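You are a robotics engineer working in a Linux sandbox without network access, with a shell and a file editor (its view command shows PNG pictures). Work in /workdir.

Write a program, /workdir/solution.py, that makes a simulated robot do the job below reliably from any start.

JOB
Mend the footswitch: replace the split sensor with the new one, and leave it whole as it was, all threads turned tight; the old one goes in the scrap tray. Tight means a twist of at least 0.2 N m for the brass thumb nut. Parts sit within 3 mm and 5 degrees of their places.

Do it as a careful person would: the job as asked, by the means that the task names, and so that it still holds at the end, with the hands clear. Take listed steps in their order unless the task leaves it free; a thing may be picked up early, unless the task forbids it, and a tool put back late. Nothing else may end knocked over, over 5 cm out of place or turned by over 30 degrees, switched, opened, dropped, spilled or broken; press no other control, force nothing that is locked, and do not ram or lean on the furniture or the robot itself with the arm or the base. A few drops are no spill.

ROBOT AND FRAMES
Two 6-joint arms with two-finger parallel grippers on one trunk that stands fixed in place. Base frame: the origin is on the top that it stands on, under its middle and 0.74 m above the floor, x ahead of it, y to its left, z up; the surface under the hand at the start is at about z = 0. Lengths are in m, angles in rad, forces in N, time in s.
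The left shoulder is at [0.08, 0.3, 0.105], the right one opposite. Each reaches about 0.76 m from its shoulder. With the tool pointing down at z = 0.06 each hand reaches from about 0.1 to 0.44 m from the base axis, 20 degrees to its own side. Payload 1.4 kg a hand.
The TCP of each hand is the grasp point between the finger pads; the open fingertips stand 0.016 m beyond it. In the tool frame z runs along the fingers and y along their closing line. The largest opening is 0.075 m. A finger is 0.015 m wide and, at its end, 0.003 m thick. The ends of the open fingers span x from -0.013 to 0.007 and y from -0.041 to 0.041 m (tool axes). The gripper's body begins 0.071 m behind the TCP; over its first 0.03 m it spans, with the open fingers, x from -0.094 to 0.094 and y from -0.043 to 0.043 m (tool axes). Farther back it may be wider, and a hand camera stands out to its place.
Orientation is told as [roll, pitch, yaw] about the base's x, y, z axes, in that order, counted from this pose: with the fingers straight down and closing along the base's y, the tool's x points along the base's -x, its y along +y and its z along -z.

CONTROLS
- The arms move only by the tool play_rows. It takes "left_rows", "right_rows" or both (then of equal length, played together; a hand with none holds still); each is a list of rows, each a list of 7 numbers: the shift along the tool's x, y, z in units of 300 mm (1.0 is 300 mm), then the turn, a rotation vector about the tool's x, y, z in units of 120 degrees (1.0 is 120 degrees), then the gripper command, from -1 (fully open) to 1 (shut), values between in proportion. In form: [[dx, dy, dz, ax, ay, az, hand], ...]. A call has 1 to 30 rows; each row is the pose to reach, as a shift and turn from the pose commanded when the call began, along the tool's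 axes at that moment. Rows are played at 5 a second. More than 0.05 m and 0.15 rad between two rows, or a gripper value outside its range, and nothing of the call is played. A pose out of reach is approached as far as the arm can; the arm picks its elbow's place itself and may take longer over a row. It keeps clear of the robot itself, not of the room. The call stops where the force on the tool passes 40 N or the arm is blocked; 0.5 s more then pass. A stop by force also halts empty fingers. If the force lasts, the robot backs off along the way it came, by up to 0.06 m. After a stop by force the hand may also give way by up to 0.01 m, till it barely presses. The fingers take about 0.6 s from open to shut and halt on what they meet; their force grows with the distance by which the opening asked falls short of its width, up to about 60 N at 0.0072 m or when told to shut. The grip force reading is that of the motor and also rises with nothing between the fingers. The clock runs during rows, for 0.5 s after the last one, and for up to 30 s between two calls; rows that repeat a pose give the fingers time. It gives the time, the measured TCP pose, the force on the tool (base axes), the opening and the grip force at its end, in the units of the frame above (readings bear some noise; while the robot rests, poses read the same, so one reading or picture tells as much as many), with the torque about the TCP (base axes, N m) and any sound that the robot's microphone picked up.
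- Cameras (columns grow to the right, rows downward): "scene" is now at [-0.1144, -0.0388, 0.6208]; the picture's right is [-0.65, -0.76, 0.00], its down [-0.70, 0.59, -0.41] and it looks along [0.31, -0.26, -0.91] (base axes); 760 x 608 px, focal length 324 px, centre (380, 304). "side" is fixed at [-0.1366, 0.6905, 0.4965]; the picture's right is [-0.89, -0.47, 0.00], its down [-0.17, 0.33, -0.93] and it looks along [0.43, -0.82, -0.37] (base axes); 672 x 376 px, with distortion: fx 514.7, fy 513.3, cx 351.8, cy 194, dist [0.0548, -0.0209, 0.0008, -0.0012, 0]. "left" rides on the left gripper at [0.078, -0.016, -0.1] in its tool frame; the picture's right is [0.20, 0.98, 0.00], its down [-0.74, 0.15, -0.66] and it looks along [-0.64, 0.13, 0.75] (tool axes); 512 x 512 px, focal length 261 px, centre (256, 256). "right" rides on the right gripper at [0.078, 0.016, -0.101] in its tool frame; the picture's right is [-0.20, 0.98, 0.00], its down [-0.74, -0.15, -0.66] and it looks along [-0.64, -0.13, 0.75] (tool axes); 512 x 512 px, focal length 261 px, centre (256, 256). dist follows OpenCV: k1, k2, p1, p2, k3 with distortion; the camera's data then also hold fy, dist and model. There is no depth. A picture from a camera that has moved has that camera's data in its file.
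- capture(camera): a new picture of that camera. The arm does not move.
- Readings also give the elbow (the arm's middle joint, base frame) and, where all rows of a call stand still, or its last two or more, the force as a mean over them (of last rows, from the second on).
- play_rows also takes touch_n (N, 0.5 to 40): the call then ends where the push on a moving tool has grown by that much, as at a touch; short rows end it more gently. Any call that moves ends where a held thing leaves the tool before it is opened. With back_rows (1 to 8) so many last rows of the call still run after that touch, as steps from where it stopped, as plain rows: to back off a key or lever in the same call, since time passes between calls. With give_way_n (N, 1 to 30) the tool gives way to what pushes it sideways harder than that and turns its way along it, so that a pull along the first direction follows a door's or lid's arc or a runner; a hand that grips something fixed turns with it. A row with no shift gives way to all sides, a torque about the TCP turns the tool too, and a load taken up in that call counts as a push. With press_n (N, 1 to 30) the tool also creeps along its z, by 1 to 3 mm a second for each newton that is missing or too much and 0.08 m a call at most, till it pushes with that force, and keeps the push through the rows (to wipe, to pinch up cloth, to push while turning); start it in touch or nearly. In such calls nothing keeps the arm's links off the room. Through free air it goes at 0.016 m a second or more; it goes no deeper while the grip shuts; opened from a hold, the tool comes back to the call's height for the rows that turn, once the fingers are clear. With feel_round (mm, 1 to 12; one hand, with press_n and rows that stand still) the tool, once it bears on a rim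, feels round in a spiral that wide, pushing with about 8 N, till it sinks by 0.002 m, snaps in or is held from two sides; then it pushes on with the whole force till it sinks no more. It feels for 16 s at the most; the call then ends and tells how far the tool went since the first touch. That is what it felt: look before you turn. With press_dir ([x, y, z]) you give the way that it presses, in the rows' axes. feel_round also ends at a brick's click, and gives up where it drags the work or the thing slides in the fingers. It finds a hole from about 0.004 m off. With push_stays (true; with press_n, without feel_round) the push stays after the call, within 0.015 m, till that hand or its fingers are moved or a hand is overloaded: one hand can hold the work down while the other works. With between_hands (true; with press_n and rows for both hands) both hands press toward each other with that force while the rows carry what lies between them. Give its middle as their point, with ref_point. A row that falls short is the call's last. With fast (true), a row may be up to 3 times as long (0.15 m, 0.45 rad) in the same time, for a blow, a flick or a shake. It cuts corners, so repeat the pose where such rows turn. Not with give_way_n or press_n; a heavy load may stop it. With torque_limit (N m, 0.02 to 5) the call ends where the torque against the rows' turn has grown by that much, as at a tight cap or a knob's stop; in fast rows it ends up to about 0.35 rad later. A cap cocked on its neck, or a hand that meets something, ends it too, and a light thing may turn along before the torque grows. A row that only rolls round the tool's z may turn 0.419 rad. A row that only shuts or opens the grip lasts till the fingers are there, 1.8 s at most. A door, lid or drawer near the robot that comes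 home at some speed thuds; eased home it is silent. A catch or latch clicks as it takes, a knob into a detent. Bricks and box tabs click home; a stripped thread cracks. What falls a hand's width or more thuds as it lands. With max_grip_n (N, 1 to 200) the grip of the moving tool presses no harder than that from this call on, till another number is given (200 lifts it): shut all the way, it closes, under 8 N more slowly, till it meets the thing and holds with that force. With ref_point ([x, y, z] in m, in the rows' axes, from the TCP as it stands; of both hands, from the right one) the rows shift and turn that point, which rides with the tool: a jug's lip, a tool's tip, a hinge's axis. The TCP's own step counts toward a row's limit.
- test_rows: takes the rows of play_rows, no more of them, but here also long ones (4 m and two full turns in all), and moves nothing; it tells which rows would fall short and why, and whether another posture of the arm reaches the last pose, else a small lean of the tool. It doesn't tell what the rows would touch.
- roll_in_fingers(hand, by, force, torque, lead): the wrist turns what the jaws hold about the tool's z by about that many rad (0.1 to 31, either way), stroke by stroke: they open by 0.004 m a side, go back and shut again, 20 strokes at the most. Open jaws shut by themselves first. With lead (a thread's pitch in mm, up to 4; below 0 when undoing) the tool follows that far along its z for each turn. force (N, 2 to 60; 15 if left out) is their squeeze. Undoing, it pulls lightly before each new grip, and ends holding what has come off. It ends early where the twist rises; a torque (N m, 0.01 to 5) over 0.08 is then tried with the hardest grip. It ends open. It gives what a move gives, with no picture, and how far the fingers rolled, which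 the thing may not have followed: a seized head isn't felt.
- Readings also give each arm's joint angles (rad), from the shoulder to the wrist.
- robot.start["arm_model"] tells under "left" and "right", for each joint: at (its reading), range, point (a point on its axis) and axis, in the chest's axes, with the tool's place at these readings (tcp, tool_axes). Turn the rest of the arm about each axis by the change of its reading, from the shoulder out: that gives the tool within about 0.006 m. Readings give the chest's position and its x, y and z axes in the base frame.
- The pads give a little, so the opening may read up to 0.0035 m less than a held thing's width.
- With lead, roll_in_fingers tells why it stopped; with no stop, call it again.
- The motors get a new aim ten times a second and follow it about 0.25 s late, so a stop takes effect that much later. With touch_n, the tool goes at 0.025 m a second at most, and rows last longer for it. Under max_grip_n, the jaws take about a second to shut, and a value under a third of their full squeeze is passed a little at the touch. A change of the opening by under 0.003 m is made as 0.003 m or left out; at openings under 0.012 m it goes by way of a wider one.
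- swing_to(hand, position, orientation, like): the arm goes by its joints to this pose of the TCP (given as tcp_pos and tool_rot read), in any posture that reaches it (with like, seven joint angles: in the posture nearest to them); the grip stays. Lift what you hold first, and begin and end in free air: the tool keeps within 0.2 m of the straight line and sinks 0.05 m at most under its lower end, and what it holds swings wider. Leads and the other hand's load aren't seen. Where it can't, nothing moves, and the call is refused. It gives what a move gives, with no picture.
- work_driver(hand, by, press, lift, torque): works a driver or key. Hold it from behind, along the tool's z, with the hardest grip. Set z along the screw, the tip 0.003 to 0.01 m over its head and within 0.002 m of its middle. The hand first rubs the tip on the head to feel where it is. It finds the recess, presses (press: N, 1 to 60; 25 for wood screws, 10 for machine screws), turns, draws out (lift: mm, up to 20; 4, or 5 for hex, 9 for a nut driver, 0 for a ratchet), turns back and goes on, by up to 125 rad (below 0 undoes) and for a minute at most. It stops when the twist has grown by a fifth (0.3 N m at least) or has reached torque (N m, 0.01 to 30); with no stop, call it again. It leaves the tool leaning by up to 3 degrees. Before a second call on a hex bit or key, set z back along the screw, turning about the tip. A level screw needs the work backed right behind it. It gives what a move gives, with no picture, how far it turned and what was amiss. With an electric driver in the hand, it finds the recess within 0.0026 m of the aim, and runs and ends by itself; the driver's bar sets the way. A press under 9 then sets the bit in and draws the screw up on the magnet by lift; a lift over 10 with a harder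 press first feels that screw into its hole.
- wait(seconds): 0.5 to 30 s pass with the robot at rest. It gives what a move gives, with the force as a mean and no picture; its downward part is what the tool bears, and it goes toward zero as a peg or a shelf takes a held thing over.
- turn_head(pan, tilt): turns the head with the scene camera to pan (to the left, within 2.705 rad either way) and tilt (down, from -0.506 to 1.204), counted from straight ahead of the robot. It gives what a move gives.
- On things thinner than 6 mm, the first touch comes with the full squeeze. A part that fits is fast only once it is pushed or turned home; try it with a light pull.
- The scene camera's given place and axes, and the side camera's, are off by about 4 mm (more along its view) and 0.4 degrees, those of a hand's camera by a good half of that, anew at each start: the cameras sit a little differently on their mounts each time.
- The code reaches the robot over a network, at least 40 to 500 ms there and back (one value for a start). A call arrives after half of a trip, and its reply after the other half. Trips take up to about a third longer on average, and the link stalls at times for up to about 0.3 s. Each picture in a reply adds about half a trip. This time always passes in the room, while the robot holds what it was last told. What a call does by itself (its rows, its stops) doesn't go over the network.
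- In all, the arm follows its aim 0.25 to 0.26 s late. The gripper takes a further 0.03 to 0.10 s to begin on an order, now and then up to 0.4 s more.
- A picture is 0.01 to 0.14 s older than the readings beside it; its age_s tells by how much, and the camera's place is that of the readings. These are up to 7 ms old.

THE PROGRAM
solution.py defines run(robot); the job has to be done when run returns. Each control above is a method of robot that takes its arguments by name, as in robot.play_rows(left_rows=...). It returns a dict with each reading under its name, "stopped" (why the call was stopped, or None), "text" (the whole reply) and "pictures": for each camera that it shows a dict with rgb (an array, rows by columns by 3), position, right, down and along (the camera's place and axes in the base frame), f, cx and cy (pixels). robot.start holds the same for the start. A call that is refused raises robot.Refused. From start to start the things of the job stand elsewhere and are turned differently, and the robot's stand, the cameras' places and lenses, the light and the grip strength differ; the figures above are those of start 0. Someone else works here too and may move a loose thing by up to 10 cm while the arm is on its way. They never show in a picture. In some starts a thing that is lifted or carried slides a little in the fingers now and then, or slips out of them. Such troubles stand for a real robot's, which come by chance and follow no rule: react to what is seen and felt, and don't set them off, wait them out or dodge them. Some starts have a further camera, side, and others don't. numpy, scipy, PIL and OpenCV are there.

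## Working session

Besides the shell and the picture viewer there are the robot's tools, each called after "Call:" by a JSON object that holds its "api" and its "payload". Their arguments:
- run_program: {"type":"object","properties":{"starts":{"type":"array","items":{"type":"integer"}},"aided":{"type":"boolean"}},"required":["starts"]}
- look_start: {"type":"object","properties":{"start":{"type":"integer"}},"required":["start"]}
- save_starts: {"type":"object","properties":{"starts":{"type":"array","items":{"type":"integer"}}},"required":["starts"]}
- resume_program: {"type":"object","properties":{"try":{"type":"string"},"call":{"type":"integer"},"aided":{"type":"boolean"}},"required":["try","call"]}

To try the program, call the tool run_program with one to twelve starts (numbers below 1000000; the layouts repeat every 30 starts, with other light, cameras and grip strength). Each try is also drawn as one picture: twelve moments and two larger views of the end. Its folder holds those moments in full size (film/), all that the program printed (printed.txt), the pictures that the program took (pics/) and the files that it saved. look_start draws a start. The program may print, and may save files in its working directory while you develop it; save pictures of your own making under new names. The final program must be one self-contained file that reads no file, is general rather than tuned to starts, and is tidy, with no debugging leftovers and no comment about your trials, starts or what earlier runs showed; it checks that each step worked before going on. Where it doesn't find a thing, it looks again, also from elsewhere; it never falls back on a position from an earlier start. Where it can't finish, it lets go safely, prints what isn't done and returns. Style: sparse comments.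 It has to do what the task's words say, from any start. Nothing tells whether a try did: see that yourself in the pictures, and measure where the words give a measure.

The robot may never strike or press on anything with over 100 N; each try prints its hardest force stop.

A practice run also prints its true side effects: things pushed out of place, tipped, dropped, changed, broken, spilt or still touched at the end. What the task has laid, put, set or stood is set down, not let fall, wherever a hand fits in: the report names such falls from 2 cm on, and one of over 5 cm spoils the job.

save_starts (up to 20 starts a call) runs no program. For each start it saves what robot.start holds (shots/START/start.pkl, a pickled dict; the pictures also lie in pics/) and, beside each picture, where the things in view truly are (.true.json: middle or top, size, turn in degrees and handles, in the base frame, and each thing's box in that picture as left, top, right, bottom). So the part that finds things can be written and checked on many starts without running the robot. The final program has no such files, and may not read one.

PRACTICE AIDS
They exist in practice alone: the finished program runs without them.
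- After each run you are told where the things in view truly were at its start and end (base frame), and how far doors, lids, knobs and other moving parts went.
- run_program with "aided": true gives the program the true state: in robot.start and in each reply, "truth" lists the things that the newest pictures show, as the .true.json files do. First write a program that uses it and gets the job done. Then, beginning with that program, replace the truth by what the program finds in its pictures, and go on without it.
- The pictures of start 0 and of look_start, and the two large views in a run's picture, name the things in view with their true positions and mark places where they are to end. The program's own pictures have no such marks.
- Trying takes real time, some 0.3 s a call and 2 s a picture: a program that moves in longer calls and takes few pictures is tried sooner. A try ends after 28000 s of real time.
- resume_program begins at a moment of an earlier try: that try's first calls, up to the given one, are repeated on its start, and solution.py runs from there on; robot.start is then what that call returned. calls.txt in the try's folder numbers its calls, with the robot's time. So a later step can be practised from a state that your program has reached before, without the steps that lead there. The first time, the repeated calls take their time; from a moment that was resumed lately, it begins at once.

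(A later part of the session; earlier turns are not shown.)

```bash
cd /workdir && cat src/e_job.py
```

```text
# ---------------------------------------------------------------- the job

class Job:
    def __init__(self, robot):
        self.robot = robot
        self.head = robot.start["pictures"]["scene"]["position"]
        self.at = {BAR: shift(z=BAR_REST), OLD: shift(z=SEAT), NEW: None, TRAY: None,
                   **{nut: shift(0, y, NUT_REST) for nut, y in STUDS_OF.items()}}
        self.axis = dict.fromkeys(self.at, UP)
        self.arms = [Arm(robot, hand, self.at) for hand in ("left", "right")]
        self.snags = 0

    # ------------------------------------------------------------ finding things

    def overview(self, target):
        """A picture from the head, turned towards a point of the base frame."""
        towards = target - np.array(self.head)
        tilt = np.arctan2(-towards[2], norm(towards[:2]))
        self.robot.turn_head(pan=float(np.arctan2(towards[1], towards[0])), tilt=float(np.clip(tilt, 0, 1.2)))
        return Picture(self.robot.capture(camera="scene")["pictures"]["scene"])

    def survey(self):
        """Finds the footswitch and what belongs to it, and makes the nearer arm ready."""
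        picture = Picture(self.robot.start["pictures"]["scene"])
        mount, share = spot(picture, MOUNT, (0.25, 0, 0), 0.5)
        for y in (-0.3, 0.3, 0):
            if share > 0.35:
                break
            for arm in self.arms:
                if arm.points[0, 1] * y > 0:
                    arm.move(arm.rest_pose(0.16))
            other = self.overview(np.array([0.25, y, 0]))
            T, more = spot(other, MOUNT, (0.25, y, 0), 0.4)
            if more > share:
                picture, mount, share = other, T, more
        if share < 0.2:
            raise Trouble("the footswitch is not to be seen")
        picture.pose = inv(mount) @ picture.pose
        for part in (NEW, TRAY):
            self.at[part] = self.spot(picture, part, np.eye(4), 0.5)
        for arm in self.arms:
            arm.mount = mount
        self.arms.sort(key=lambda arm: norm(arm.points[0, :2] - mount[:2, 3]))
        self.use(self.arm)

    def use(self, arm):
        """Clears the way for an arm; before its first work it looks at its fingers and at the mount."""
        for idle in self.arms:
            if idle is not arm and idle.woken and apart(idle.where(), idle.rest_pose()) > 0.03:
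                idle.travel(idle.rest_pose())
        if arm.woken:
            return
        arm.move(arm.rest_pose(), OPEN)
        shoulder = apply(inv(arm.base()), arm.points[0])[:2]
        x, y = shoulder * max(0, 1 - 0.33 / norm(shoulder))
        sightings, calibrated = 0, False
        for turn, z in ((0, 0.125), (0.9, 0.1), (-0.9, 0.1), (0.4, 0.125), (-0.4, 0.11)):
            arm.move(downward(x, y, z, arm.bearing(x, y) + turn))
            calibrated = calibrated or arm.calibrate_eye()
            sightings += arm.look().mounted
            if calibrated and sightings >= 3:
                break
        if arm is self.arm and not sightings:
            raise Trouble("the %s hand does not see the footswitch" % arm.hand)
        arm.woken = True

    def floor(self, x, y):
        if abs(x) < 0.059 and abs(y) < 0.134:
            return PLATE_TOP
        return TRAY_FLOOR if self.in_tray([(x, y, 0)]) else 0.0

    def support(self, x, y, z):
        """The height nearest to z at which a part may lie there."""
        floor = self.floor(x, y)
        return min([floor] + [SEAT, BAR_REST, NUT_REST] * (floor == PLATE_TOP), key=lambda height: abs(height - z))

    def in_tray(self, points):
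        tray = self.at[TRAY]
        return tray is not None and (abs(apply(inv(tray), points)[:, :2]) < TRAY.size[:2]).all()

    def spot(self, picture, part, around, radius):
        """A part's rough pose, turned as near as can be to around; look-alikes are left out."""
        hidden, view = picture.hidden.copy(), inv(picture.pose)
        if part is NEW:
            picture.cover(view, LABEL, 3)
        if part in NUTS or part is TRAY:
            for nut in NUTS:
                if nut is not part and apart(self.at[nut], around) > 0.02:
                    picture.cover(view @ self.at[nut], nut.corners * ((3, 3, 1) if radius > 0.2 else 0.9), 1)
        if part in NUTS and self.at[TRAY] is not None:
            picture.cover(view @ raised(self.at[TRAY], 0), TRAY.corners * (1.2, 1.1, 1))
        T, share = spot(picture, part, around[:3, 3], radius)
        if part is OLD and share < 0.4 and radius > 0.05:
            other, more = spot(picture, OLD_BODY, raised(around, 0.014)[:3, 3], radius)
            if more > 0.1:
                T, share = other, 0.4
        picture.hidden = hidden
        if share < {OLD: 0.22, TRAY: 0.3}.get(part, 0.45 if radius > 0.2 else 0.25):
            return None
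        return level(*T[:3, 3], heading(around) + (0 if part.round else wrap(heading(T) - heading(around), np.pi)))

    def height_on_stud(self, picture, nut, z):
        T, share = refine(picture, shift(0, STUDS_OF[nut], z), (0.001, 0.001, 0.003, 0, 0, 0), nut.stages(7, 4, 2, 2))
        return T[2, 3] if share > 0.4 and NUT_REST - 0.003 < T[2, 3] < NUT_FREE + 0.0025 else None

    def headroom(self, part, line):
        """How near a part's middle line comes to the table or to what stands on it."""
        walls = [] if self.at[TRAY] is None else [(self.at[TRAY] @ T, size) for T, size in TRAY_WALLS]
        return min(line[:, 2].min(), gap(FIXTURES + walls + self.arm.solids(but=part), line).min())

    def fit_sensor(self, picture, part, T):
        """The pose of a sensor near T by its outline, however it is propped, but as if not rolled; or None."""
        eye, half = picture.pose[:3, 3], shift(z=part.size[2] / 2)
        ray = apply(T, part.patches[0][1] * UP) - eye
        places = [level(*(eye + ray * (z - eye[2]) / ray[2]), heading(T)) @ twist([0, 0, -0.006, pitch, 0, 0])
                  for z, pitch in itertools.product((0.016, 0.028, 0.04, 0.052), (0, 0.2, -0.2))]
        last = places[0] if self.at[part] is None else self.at[part] @ half
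        guesses = [place @ twist([0, 0, 0, 0, roll, 0]) for place in (*places, last) for roll in (0, 0.8, 1.57, -0.8)]
        fits = []
        for _ in range(2):
            for guess in guesses:
                other, share = fit_fallen(picture, part, guess @ inv(half))
                line = apply(other @ half, part.line)
                in_view = picture.shows(picture.project(inv(picture.pose), line)).mean()
                score = share * (0.6 + 0.4 * in_view) - min(3 * apart(other @ half, last), 0.1)
                fits.append((other @ half, score * (1 if 0.004 < self.headroom(part, line) < 0.016 else 0.6)))
            fits.sort(key=lambda fit: -fit[1])
            guesses = [middle @ shift(0, along) for middle, _ in fits[:5] for along in np.arange(-0.044, 0.045, 0.008)]
        best, score = fits[0]
        note("  split", best, round(score, 2))  # dev
        if score < 0.33:
            return None
        return level(*best[:3, 3], heading(best)) @ twist([0, 0, 0, np.arcsin(best[2, 1]), 0, 0]) @ inv(half)

    def tumbled(self, picture, part, T, upright=None, share=0):
        """Notes where the top of a part near T points. If it has fallen over, gives an upright pose in its place.

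        upright is the best pose that was found for it as it should lie, and share how well that fits.
        """
        self.axis[part], half = UP, UP * part.size[2] / 2
        if part is NEW and upright is not None:
            self.axis[part] = gold_side(picture, upright)
        if part in (OLD, NEW):
            if share > 0.42 and (self.axis[part] == UP).all():
                if 0.002 < self.headroom(part, apply(upright, part.line + half)) < 0.02:
                    return None
            T = self.fit_sensor(picture, part, T)
            if part is NEW and T is not None:
                self.axis[part] = gold_side(picture, T)
            return T
        if part.round and share < 0.7:
            least = max(share + 0.05, 0.27)
            guesses = [(0, yaw, tilt) for tilt, count in ((0, 1), (0.8, 6), (1.57, 10), (2.35, 6), (3.14, 1))
                       for yaw in np.arange(count) * 2 * np.pi / count]
        elif part is BAR and share < 0.55:
            least = 300 if upright is None else max(300, 1.1 * red_within(picture, upright))
            guesses = itertools.product((0, 0.013, -0.013, 0.026, -0.026), [0], (0, 1, -1, 1.57, -1.57, 2, -2))
        else:
            return None
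        eye, z = picture.pose[:3, 3], self.floor(*T[:2, 3])
        ray = apply(T, part.patches[0][1]) - eye
        if part.round and gap([(self.at[BAR], BAR.boxes[0])], np.linspace(eye, eye + ray * eye[2] / -ray[2], 150)).min() < 0.002:
            z = NUT_REST
        middle, best = eye + ray * (z + 0.011 - eye[2]) / ray[2], None
        for along, yaw, tilt in guesses:
            guess = level(*middle, heading(T) + yaw) @ twist([0, along, 0, 0, tilt, 0]) @ shift(*-half)
            other, more = fit_fallen(picture, part, guess)
            if more > least:
                best, least = other, more
        if best is None or best[2, 2] > UPRIGHT:
            return None
        self.axis[part], middle = best[:3, 2], apply(best, half)
        foot = middle[2] - half[2] * np.cos(lean(best)) - part.size[0] * np.sin(lean(best))
        z, ray = self.support(*middle[:2], foot), middle - eye
        note("  tumbled", best[:3, 2], round(least, 2), round(share, 2), middle, z)  # dev
        return level(*(middle + part.round * ray * (z - foot) / ray[2])[:2], z, heading(T if part.round else best))

    def locate(self, arm, part, guess):
        """A part's pose as the hand's camera sees it near guess, or None."""
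        picture = arm.look()
        T = self.spot(picture, part, guess, 0.025)
        if T is None or apart(T, guess) > 0.02:
            T = self.spot(picture, part, guess, 0.12)
        if T is None:
            return self.fit_sensor(picture, part, guess) if part is OLD else None
        spin = 0 if part.round else 0.05
        ray = apply(T, (0, 0, part.patches[0][1][2])) - picture.pose[:3, 3]
        free, share = None, 0.2
        for z in [T[2, 3]] + [z for z in (0.003, 0.018, 0.034) if abs(z - T[2, 3]) > 0.007]:
            other, more = refine(picture, shift(*ray * (z - T[2, 3]) / ray[2]) @ T,
                                 (0.006, 0.006, 0.012, 0.08, 0.08 if part.round else 0.02, spin),
                                 part.stages(12, 8, 5, 3, 2, 2))
            if more > share + 0.1:
                free, share = other, more
            if share > 0.55:
                break
        if part is BAR and free is not None and threaded(free):
            self.axis[part] = UP
            return aligned(shift(z=BAR_REST), free)
        fallen = self.tumbled(picture, part, T, free, share)
        if fallen is not None or free is None:
            return fallen
        if part.round and apart(free, shift(0, STUDS_OF[part])) < 0.005:
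            z = self.height_on_stud(picture, part, free[2, 3])
            if z:
                return level(0, STUDS_OF[part], z, heading(guess))
        z = self.support(*free[:3, 3])
        if not picture.mounted and part is NEW and lean(free) < 0.12:
            flat = arm.learn(picture, part.stages(12, 8, 5, 3, 2, 2), flattened(T, z), (0.01, 0.01, 0, 0, 0, 0.05))
            return free if flat is None else flat
        sunk = free[2, 3] < self.floor(*free[:2, 3]) - 0.002 and lean(free) < 0.2
        if sunk or (abs(z - free[2, 3]) < (0.006 if part.round else 0.004) and lean(free) < 0.1):
            flat, flat_share = refine(picture, flattened(shift(*ray * (z - free[2, 3]) / ray[2]) @ free, z),
                                      (0.004, 0.004, 0, 0, 0, spin), part.stages(6, 3, 2, 2))
            if flat_share > 0.6 * share or (sunk and part.round):
                return flat
        return free

    def search(self, part, arm):
        """Yields likely places of a part, as seen from the head and then by the hand from further places."""
        last = self.at[part]
        around = np.eye(4) if last is None else flattened(last, 0)
        for offset in (None, (0, 0, 0), (0, 0.03, 1), (0, -0.03, -1), (0, 0.15, 0), (0, -0.15, 0),
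                       (0.06, 0.3, 0), (0.06, -0.3, 0), (-0.06, 0.07, 0), (0.08, -0.07, 0)):
            pictures = []
            if offset:
                view = self.view_pose(arm, np.clip(around[0, 3] + offset[0], -0.06, 0.04), around[1, 3] + offset[1], offset[2])
                if view is None:
                    continue
                self.use(arm)
                arm.travel(view, None if arm.load else OPEN)
                pictures.append(arm.look())
            pictures.append(self.overview(apply(arm.base(), around[:3, 3])))
            pictures[-1].pose = inv(arm.base()) @ pictures[-1].pose
            radii = (0.5,) if last is None else (0.06, 0.15) if part is OLD else (0.06, 0.3)
            for picture, radius in itertools.product(pictures, radii):
                T = self.spot(picture, part, around, radius)
                if T is not None:
                    yield raised(T, max(T[2, 3], self.floor(*T[:2, 3])))

    def view_pose(self, arm, x, y, turn):
        T = downward(x, y, 0.115, arm.bearing(x, y) + turn)
        return T if arm.reaches(T) else None

    # ------------------------------------------------------------ taking and placing

    def facing(self, arm, part, T, along=0.0):
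        """Of the like poses of a part, the one in which the arm holds it best, or None.

        along is how far from its usual place the part is to be gripped.
        """
        hold = inv(arm.held) if arm.load is part else shift(0, along) @ part.hold
        best, least = None, np.inf
        for turn in np.arange(0, 6.28, np.pi / 12 if part.round else np.pi):
            like = T @ level(0, 0, 0, turn)
            if arm.reaches(like @ hold):
                cost = abs(arm.joints_for(like @ hold)[5] - (arm.q[5] if arm.load in NUTS else 0))
                cost += (9 if part is BAR else 0.5) * (turn > 0 and not part.round)
                if part.round:
                    fingers = apply(shift(z=0.003) @ like @ hold, finger_points(part.width + 0.012))
                    cost -= 1000 * min(gap([CRADLE, *FIXTURES, *arm.solids(but=part)], fingers).min(), 0.004)
                    cost += 60 * self.askew(part, like)
                if cost < least:
                    best, least = like, cost
        return best

    def askew(self, part, T):
        """How far the fingers' closing line at T is from a diameter of a nut."""
        return abs(self.axis[part] @ T[:3, 0]) if part.round else 0

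    def grasp(self, part, T, arms):
        """The first arm that can take a part at T, if need be off its middle: arm, pose and offset, or None."""
        offsets = np.roll(part.offsets, -self.snags)
        options = [(arm, self.facing(arm, part, T, along), along) for along in offsets for arm in arms]
< truncated lines 279-418 >
...         self.snags += 1
                raise Mishap("the %s does not come free" % part.name)
        self.snags = 0
        return arm.see_load(arm.look())

    def put_down(self, arm, goal):
        """Carries the load over goal, lowers it till it bears, and lets go."""
        part = arm.load
        goal = self.facing(arm, part, goal)
        if goal is None:
            raise Mishap("the %s cannot be put there" % part.name)
        for _ in range(3):
            arm.travel(raised(goal, CARRY) @ inv(arm.held))
            if apart(arm.see_load(arm.look()), goal) < 0.01:
                break
        self.lower(arm, goal)

    def lower(self, arm, goal):
        part = arm.load
        for above in (0.008, 0.002, -0.003, -0.007, -0.011, -0.015, -0.019):
            tool = shift(z=above) @ goal @ inv(arm.held)
            arm.move(tool, pace=0.012)
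            if arm.where()[2, 3] - tool[2, 3] > 0.002 and above < 0.005:
                break
        self.at[part] = flattened(arm.let_go(), goal[2, 3])
        if lean(arm.where()) > 0.4:
            arm.move(arm.where() @ shift(z=-0.025), pace=0.005)
        arm.rise()

    def press(self, arm, goal, depth):
        """Lowers the load to depth under goal; where it catches, rubs it round. Tells if it got near goal."""
        arm.move(shift(z=-depth) @ goal @ inv(arm.held), pace=0.004)
        for radius in (0.002, 0.0035, None):
            T = arm.see_load(arm.look())
            down = T[2, 3] < goal[2, 3] + 2 * depth
            if down or not radius:
                return down
            tool = shift(z=-depth) @ goal @ inv(arm.held)
            ring = [shift(radius * np.cos(a), radius * np.sin(a)) @ tool for a in np.arange(12) * np.pi / 5] + [tool]
            path = [arm.joints_for(T, margin=0) for T in ring]
            if any(q is None for q in path):
                return False
            arm.play(arm.against_friction(path))

    def insert(self, arm, goal, entry):
        """Lines the load up over goal, just above the height at which it may catch, and lowers it home."""
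        part = arm.load
        goal = self.facing(arm, part, goal)
        if goal is None:
            raise Mishap("the place of the %s is out of reach" % part.name)
        over = raised(goal, entry + 0.004)
        for _ in range(3):
            arm.see_load(arm.hover(raised(goal, CARRY) @ inv(arm.held)))
            for count in range(6):
                arm.move(over @ inv(arm.held), pace=0.01, insist=count > 0)
                T = arm.see_load(arm.look())
                miss = norm((apply(T, part.ends) - apply(over, part.ends))[:, :2], axis=1).max()
                note("  miss", round(miss * 1000, 2))  # dev
                if miss < 0.0007 + 0.0001 * count:
                    break
            halfway = raised(goal, max(goal[2, 3], entry - 0.005))
            if self.press(arm, halfway, 0.001) and (halfway[2, 3] == goal[2, 3] or self.press(arm, goal, 0.002)):
                self.at[part] = arm.let_go()
                return
        raise Mishap("the %s does not go home" % part.name)

    def recover(self):
        """Sets down what is still held and lifts the hands."""
        for arm in self.arms:
            if arm.load and arm.grips():
                self.lift(arm)
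                self.put_down(arm, self.aside(arm.load, [arm]))
            elif arm.load:
                part, T = arm.load, arm.let_go()
                self.at[part] = flattened(T, self.floor(*T[:2, 3]))
            elif arm.opening < CLEAR:
                arm.grip(max(CLEAR, arm.width))
            arm.rise()

    def attempt(self, step, *args):
        """Does a step, beginning it again after each mishap."""
        for count in range(12):
            try:
                if count:
                    self.recover()
                return step(*args)
            except (Mishap, self.robot.Refused) as mishap:
                why = str(mishap)
                note("MISHAP", why)  # dev
        raise Trouble(why)

    # ------------------------------------------------------------ the nuts

    def nut_height(self, nut, picture=None):
        """Measures how high a nut sits on its stud; if it is not there, notes where it is."""
        y, z = STUDS_OF[nut], self.at[nut][2, 3]
        z = self.height_on_stud(picture or self.arm.look(), nut, z)
        if z is None:
            self.at[nut] = shift(0, y, PLATE_TOP)
            raise Mishap("the %s is not seen on its stud" % nut.name)
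        self.at[nut] = shift(0, y, z)
        return z

    def on_stud(self, nut):
        T = self.at[nut]
        upright = lean(T) < 0.1 and self.axis[nut][2] > UPRIGHT
        return upright and apart(T, shift(0, STUDS_OF[nut])) < 0.003 and NUT_REST - 0.003 < T[2, 3] < NUT_FREE + 0.0025

    def stand_up(self, arm):
        """Sets a fallen nut down where there is room, and rolls it upright by quarter turns between the fingers."""
        nut = arm.load
        place = self.turning_place(arm, lambda place: [rocked(place, 0.006, angle) for angle in (-ROCK, ROCK)])
        arm.travel(raised(place, CARRY) @ inv(arm.held))
        self.lower(arm, place)
        T = self.locate(arm, nut, place)
        if T is None or apart(T, place) > 0.015 or self.axis[nut][2] > UPRIGHT or self.askew(nut, place) > 0.3:
            return
        _, across, up = self.axis[nut] @ place[:3, :3]
        self.at[nut] = place = level(*T[:2, 3], 0, heading(place))
        angle = -ROCK if across < -0.5 else ROCK
        arm.move(rocked(place, 0.04, -angle), nut.width + 0.018)
        for z in (0.006, 0.012) if up < -0.7 else (0.012,):
            arm.move(rocked(place, 0.025, -angle))
            arm.move(rocked(place, z, -angle), pace=0.008)
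            arm.grip(nut.squeeze)
            for height, way in ((0.025, -1), (0.025, 1), (0.016 - z, 1)):
                arm.move(rocked(place, height, way * angle), pace=0.008)
            arm.grip(nut.width + 0.018)
            arm.move(rocked(place, 0.025, angle))
        arm.move(shift(z=0.065) @ place @ nut.hold)

    def straddle(self, nut, yaw):
        """Puts the open fingers round a nut on its stud, and gives the nut's height."""
        arm, y = self.arm, STUDS_OF[nut]
        self.use(arm)
        z = self.nut_height(nut, arm.hover(downward(0, y, 0.08, yaw), CLEAR))
        arm.move(downward(0, y, z + NUT_GRASP, yaw), pace=0.01)
        return self.nut_height(nut)

    def take_off(self, nut):
        """Runs a nut up its stud by quick strokes, counting its way, and pulls it off by slow ones."""
        arm, y = self.arm, STUDS_OF[nut]
        if not self.on_stud(nut):
            return self.set_aside(nut)
        low, high = arm.yaw_range(y)
        rise = PITCH * (high - low) / (2 * np.pi)
        z = max(self.straddle(nut, low), NUT_REST)
        for count in range(24):
            if z + rise < THREAD_END - 0.0007:
                arm.stroke(y, z + NUT_GRASP, z + rise + NUT_GRASP, low, high, HARD if count == 0 else nut.squeeze)
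            elif self.pull_off(nut, z, low, high):
                self.lift(arm)
                return self.put_down(arm, self.aside(nut, [arm]))
            z = min(z + rise, THREAD_END)
            if count % 4 == 1:
                z = min(z, self.nut_height(nut) + HEIGHT_DOUBT)
            self.at[nut] = shift(0, y, z)
        raise Mishap("the %s does not come up its stud" % nut.name)

    def pull_off(self, nut, z, low, high):
        """Turns a nut under a light pull. Tells if it came off; if not, it is let go again."""
        arm, y = self.arm, STUDS_OF[nut]
        arm.move(downward(0, y, z + NUT_GRASP, low))
        arm.grip(nut.squeeze)
        before = arm.take(nut, shift(0, y, z))
        pulled = arm.where()[2, 3] + 0.005
        arm.move(downward(0, y, pulled, low))
        arm.stroke(y, pulled, pulled, low, high, nut.squeeze, back=False, rate=0.2)
        arm.move(downward(0, y, pulled + 0.004, high))
        if arm.see_load(arm.look())[2, 3] > before[2, 3] + 0.0035:
            return True
        arm.move(downward(0, y, pulled - 0.004, high))
        arm.let_go()
        arm.play(arm.against_friction(arm.way_back(y, z + NUT_GRASP, high, low)), fast=True)
        return False

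    def put_on(self, nut):
        """Starts a nut on its stud, runs it down and turns it tight."""
        arm, y, z = self.arm, STUDS_OF[nut], NUT_REST
        if not self.on_stud(nut):
            self.pick(nut, arm)
            self.insert(arm, shift(0, y, NUT_FREE), STUD_TOP)
            self.at[nut], z = shift(0, y, NUT_FREE), THREAD_END
        low, high = arm.yaw_range(y)
        drop = PITCH * (high - low) / (2 * np.pi)
        z = max(z, self.straddle(nut, high) - HEIGHT_DOUBT)
        for count in range(20):
            if z - drop < NUT_REST + 0.001:
                break
            arm.stroke(y, z + NUT_GRASP - 0.001, z - drop + NUT_GRASP - 0.001, high, low, nut.squeeze)
            z -= drop
            if count % 3 == 2:
                z = max(z, self.nut_height(nut) - HEIGHT_DOUBT)
            self.at[nut] = shift(0, y, z)
        else:
            raise Mishap("the %s does not run down its stud" % nut.name)
        self.tighten(nut, low, high)
        arm.rise()
        if self.nut_height(nut) > NUT_REST + 0.0025:
            raise Mishap("the %s is tight before it is down" % nut.name)

    def tighten(self, nut, low, high):
        """Turns a nut by long steps till it bears, then by short ones till it is tight."""
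        arm, y, z, peak = self.arm, STUDS_OF[nut], NUT_REST + NUT_GRASP, 0
        for _ in range(7):
            yaw = high - 0.1
            arm.move(downward(0, y, z, yaw))
            friction = np.clip(arm.twist(), 0.04, 0.2)
            arm.grip(HARD)
            if not arm.grips():
                raise Mishap("the fingers missed the %s" % nut.name)
            while peak < TIGHT and yaw > low + 0.1:
                step = min(0.42 if peak < 0.1 else 0.09, yaw - low)
                arm.stroke(y, z, z, yaw, yaw - step, HARD, back=False)
                yaw, peak = yaw - step, max(peak, arm.twist() - friction)
            arm.grip(CLEAR)
            if peak >= TIGHT:
                return
            arm.play(arm.against_friction(arm.way_back(y, z, yaw, high)), fast=True)
            arm.look()
        self.at[nut] = shift(0, y, PLATE_TOP)
        raise Mishap("the %s does not get tight" % nut.name)

    # ------------------------------------------------------------ the other parts

    def set_aside(self, part):
        self.pick(part, self.arm)
        self.put_down(self.arm, self.aside(part, [self.arm]))

    def find_tray(self, arm):
        self.at[TRAY] = next(self.search(TRAY, arm), None)
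        if self.at[TRAY] is None:
            raise Trouble("the scrap tray is not to be seen")

    def place_in_tray(self, arm):
        """The place nearest to the tray's middle to which the arm can bring the split sensor, or None."""
        for x, y, yaw in sorted(itertools.product((0, 1, -1), repeat=3), key=norm):
            T = self.facing(arm, OLD, raised(self.at[TRAY], TRAY_FLOOR) @ level(0.014 * x, 0.012 * y, 0, 0.17 * yaw))
            if T is not None:
                return T
        return None

    def over_tray(self, arm):
        """Carries the split sensor over the tray, and gives its place in it."""
        goal = self.place_in_tray(arm)
        for _ in range(5):
            if goal is None:
                break
            arm.travel(raised(goal, CARRY) @ inv(arm.held))
            picture = arm.look()
            T = arm.see_load(picture)
            picture.cover(inv(arm.eye) @ arm.held, OLD.corners)
            tray = self.spot(picture, TRAY, raised(self.at[TRAY], 0), 0.12)
            if tray is None:
                self.find_tray(arm)
            else:
                self.at[TRAY] = tray
            goal = self.place_in_tray(arm)
            if tray is not None and goal is not None and apart(T, goal) < 0.02 and abs(wrap(heading(T) - heading(goal))) < 0.25:
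                return goal
        raise Mishap("the hand does not get over the scrap tray")

    def scrap(self):
        if self.at[TRAY] is None:
            self.find_tray(self.arm)
        arm = next((arm for arm in self.arms if self.place_in_tray(arm) is not None), None)
        if arm is None:
            self.at[TRAY] = None
            raise Mishap("the scrap tray is out of reach")
        if not self.in_tray(apply(self.at[OLD], OLD.ends)):
            self.pick(OLD, arm)
            self.lower(arm, self.over_tray(arm))
        T = self.locate(arm, OLD, self.at[OLD])
        if T is not None:
            self.at[OLD] = T
        if not self.in_tray(apply(self.at[OLD], OLD.ends)):
            raise Mishap("the split sensor is not in the tray")

    def fit_part(self, part, height, entry):
        arm, goal = self.arm, shift(z=height)
        self.pick(part, arm)
        self.insert(arm, goal, entry)
        arm.rise(0.07)
        T = self.locate(arm, part, self.at[part])
        if T is not None:
            self.at[part] = T
        if (T is None or self.axis[part][2] < UPRIGHT
                or norm(abs(apply(T, part.ends)) - abs(apply(goal, part.ends)), axis=1).max() > 0.002):
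            raise Mishap("the %s does not sit in its place" % part.name)

    def retire(self):
        self.recover()
        for arm in self.arms:
            if arm.woken:
                arm.travel(arm.rest_pose(), OPEN)

    def release(self):
        """Sets down what is held right where it is, and lifts the hands."""
        for arm in self.arms:
            with contextlib.suppress(Trouble, self.robot.Refused):
                if arm.load:
                    T = arm.where() @ arm.held
                    self.lower(arm, raised(T, self.floor(*T[:2, 3])))
            with contextlib.suppress(Trouble, self.robot.Refused):
                arm.load = None
                arm.grip(max(CLEAR, arm.width))
                arm.rise(0.12)


def run(robot):
    job = None if RESUME else Job(robot)
    steps = [("find the footswitch", Job.survey),
             *[("take off the " + nut.name, Job.take_off, nut) for nut in NUTS],
             ("take off the bar", Job.set_aside, BAR),
             ("scrap the split sensor", Job.scrap),
             ("fit the new sensor", Job.fit_part, NEW, SEAT, CRADLE_TOP),
             ("put back the bar", Job.fit_part, BAR, BAR_REST, STUD_TOP),
             *[("put back and tighten the " + nut.name, Job.put_on, nut) for nut in NUTS]]
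    job, steps = dev_begin(job, robot, steps)  # dev
    try:
        while steps:
            job.attempt(steps[0][1], job, *steps[0][2:])
            if checkpoint(job, steps[0][0]): return  # dev
            steps.pop(0)
    except Trouble as why:
        print("Stopped: %s. Not done: %s." % (why, "; ".join(step[0] for step in steps)))
    try:
        job.attempt(job.retire)
    except Trouble as why:
        job.release()
        print("The hands may not be clear: %s." % why)
```

```bash
cd /workdir && sed -n 275,422p src/e_job.py
```

```text
    def grasp(self, part, T, arms):
        """The first arm that can take a part at T, if need be off its middle: arm, pose and offset, or None."""
        offsets = np.roll(part.offsets, -self.snags)
        options = [(arm, self.facing(arm, part, T, along), along) for along in offsets for arm in arms]

        def crowded(option):
            arm, like, along = option
            jaws = apply(like @ shift(0, along) @ part.hold, JAWS)
            return not part.round and gap(FIXTURES[1:] + arm.solids(but=part), jaws).min() < 0.004

        return min((option for option in options if option[1] is not None), key=crowded, default=None)

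    def aside(self, part, arms):
        """A free place for a part that these arms reach."""
        places = [level(0, y, 0, np.pi / 2) for y in (0.19, 0.24, 0.29, -0.17)]
        if part.round:
            places = [shift(0.037, 1.14 * side * STUDS_OF[part], PLATE_TOP) for side in (1, -1)] + places
        else:
            places = [shift(0.085, y) for y in (0.04, -0.04, 0.1, 0.26)] + places
            places += [shift(*xy) for xy in ((0.085, -0.1), (-0.09, -0.03), (-0.09, 0.15), (0.135, 0.1), (0.135, -0.04))]
        for T in places:
            points = apply(T, part.line)
            gaps = [(abs(apply(inv(place), points)[:, :2]) - other.size[:2]).max(1).min()
                    for other, place in self.at.items() if other is not part and place is not None]
            if min(gaps) > part.size[0] + 0.008 and all(self.facing(arm, part, T) is not None for arm in arms):
                return T
        raise Trouble("there is no free place for the %s" % part.name)

    def approach(self, part, arm, T, along):
        """Brings the open fingers round a part, by looks on the way down; None if it is not there."""
        opening = part.width + (0.012 if part.round else 0.024)
        near = False
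        for count in range(10):
            hold = shift(0, along) @ part.hold
            tool = shift(z=part.size[2] + 0.022 - hold[2, 3]) @ T @ hold
            if not near:
                tool = raised(tool, np.clip(tool[2, 3] + 0.04, 0.085, 0.1))
                if arm.joints_for(tool) is None:
                    tool = raised(tool, 0.08)
            arm.travel(tool, opening)
            seen = self.locate(arm, part, T)
            if seen is None:
                return None
            astray = abs(apply(inv(T) @ seen, part.ends)[:, :2] - part.ends[:, :2]).max()
            self.at[part], T = aligned(seen, T if self.at[part] is None else self.at[part]), seen
            if part.round and self.on_stud(part):
                raise Mishap("the %s is on its stud" % part.name)
            if max(astray, apart(arm.where(), T @ hold)) > 0.02 or self.askew(part, T) > 0.3 or not arm.reaches(T @ hold):
                grasp, near = self.grasp(part, T, [arm]), False
                if grasp is None:
                    raise Mishap("the %s is out of reach" % part.name)
                _, T, along = grasp
            elif near and astray < 0.003 + 0.001 * count:
                arm.move(T @ hold, pace=0.008)
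                return T
            else:
                near = True
        return None

    def pick(self, part, arm, again=False):
        """Finds a part and lifts it with this arm. One that lies far off or propped is first laid flat nearby."""
        known = [] if self.at[part] is None else [self.at[part]]
        for T in itertools.chain(known, self.search(part, arm)):
            grasp = self.grasp(part, T, [arm]) or self.grasp(part, T, self.arms)
            if grasp is None:
                continue
            taker = grasp[0]
            self.use(taker)
            T = self.approach(part, *grasp)
            if T is not None:
                self.seize(taker, part, T)
                askew = abs((part.hold @ taker.held)[1, 3]) > 0.012 or lean(T) > 0.03
                if taker is not arm or (askew and part is not OLD and not again):
                    self.put_down(taker, self.aside(part, [taker, arm]))
                    self.pick(part, arm, again=True)
                return
        raise Trouble("the %s is not to be found within reach" % part.name)

    def seize(self, arm, part, T):
        """Grips a part at T and lifts it. One that has fallen over is stood up first, to be taken anew."""
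        arm.grip(part.squeeze)
        if self.axis[part][2] > UPRIGHT and (part.round or arm.spans(part)):
            arm.take(part, T)
            self.lift(arm)
            return
        if not (part.round or arm.grips()):
            # It may lie lower than it looks, or be the bar with its handle down.
            arm.grip(CLEAR)
            arm.move(shift(z=-0.014) @ arm.where(), pace=0.005)
            T = shift(z=-0.014) @ T
        arm.grip(np.clip(arm.width - 0.004, 0, part.squeeze))
        if not arm.grips():
            raise Mishap("the fingers missed the %s" % part.name)
        arm.load, arm.held = part, inv(arm.where()) @ T
        self.lift(arm)
        if part is not OLD:
            (self.stand_up if part.round else self.roll_up)(arm)
            raise Mishap("the %s had fallen over" % part.name)

    def turning_place(self, arm, tools):
        """A place beside the mount with room for the load, and for the hand in the poses that tools gives."""
        part, now = arm.load, heading(arm.where() @ arm.held)
        foot = (shift(*apply(inv(arm.base()), arm.points[0])[:2]), (0.06, 0.06, 0.3))
        solids = [foot, CRADLE, *FIXTURES, *BEYOND, *arm.solids(but=part)]
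        flips = sorted((0, np.pi), key=lambda flip: abs(wrap(flip - now)))
        turns = (0, 0.15, -0.15, 0.4, -0.4, 0.8, -0.8, 1.2, -1.2)
        for least, flip, turn, y, x in itertools.product(
                (0.008, 0, -0.015), flips, turns, np.arange(0.16, 0.33, 0.02), (0.02, 0.045, 0.07, 0.095, 0.115)):
            place = level(x, y, 0, arm.bearing(x, y) + flip + turn)
            if (gap(solids, apply(place, part.line)).min() > part.size[0] + 0.008 + least
                    and all(gap(solids, apply(T, HAND)).min() > least for T in tools(place))
                    and all(arm.reaches(T) for T in [place @ inv(arm.held), *tools(place)])):
                return place
        raise Trouble("there is no room to turn the %s over" % part.name)

    def roll_up(self, arm):
        """Sets a long part that is held askew down leaning so far that it settles a quarter turn nearer upright."""
        part, T = arm.load, arm.where() @ arm.held
        if part is BAR:
            self.tumbled(arm.look(), part, T)
            known, angle = arm.width < 0.022, ROLL_BAR * (arm.width > 0.014)
        elif arm.width < part.width - 0.0035:
            known, angle = True, ROLL_SIDE
        else:
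            known, angle = False, ROLL_FLAT * (self.axis[part][2] < 0)
        top = (0.3, 0, 0) + known * self.axis[part]
        leaning = twist([0, 0, 0.014, 0, -angle * np.sign(top @ T[:3, 0]), 0]) @ shift(z=-0.013)
        place = self.turning_place(arm, lambda place: [place @ leaning @ inv(arm.held)])
        arm.travel(raised(place, CARRY) @ inv(arm.held))
        arm.move(shift(z=0.02) @ place @ leaning @ inv(arm.held))
        self.lower(arm, place @ leaning)
        self.at[part] = place
        arm.move(shift(z=0.06) @ place @ part.hold)

    def lift(self, arm):
        """Lifts what the hand holds straight up, unless it is fast to something, and gives its pose."""
        part, start = arm.load, arm.where()
        height = CARRY - apply(start @ arm.held, part.ends)[:, 2].min()
        for z in (0.008, height) if height > 0.012 else (height,) if height > 0.002 else ():
            arm.move(shift(z=z) @ start, pace=0.006)
            if arm.pull() > 7:
                arm.move(start, pace=0.006)
                self.at[part] = arm.let_go()
                self.snags += 1
                raise Mishap("the %s does not come free" % part.name)
        self.snags = 0
        return arm.see_load(arm.look())
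```

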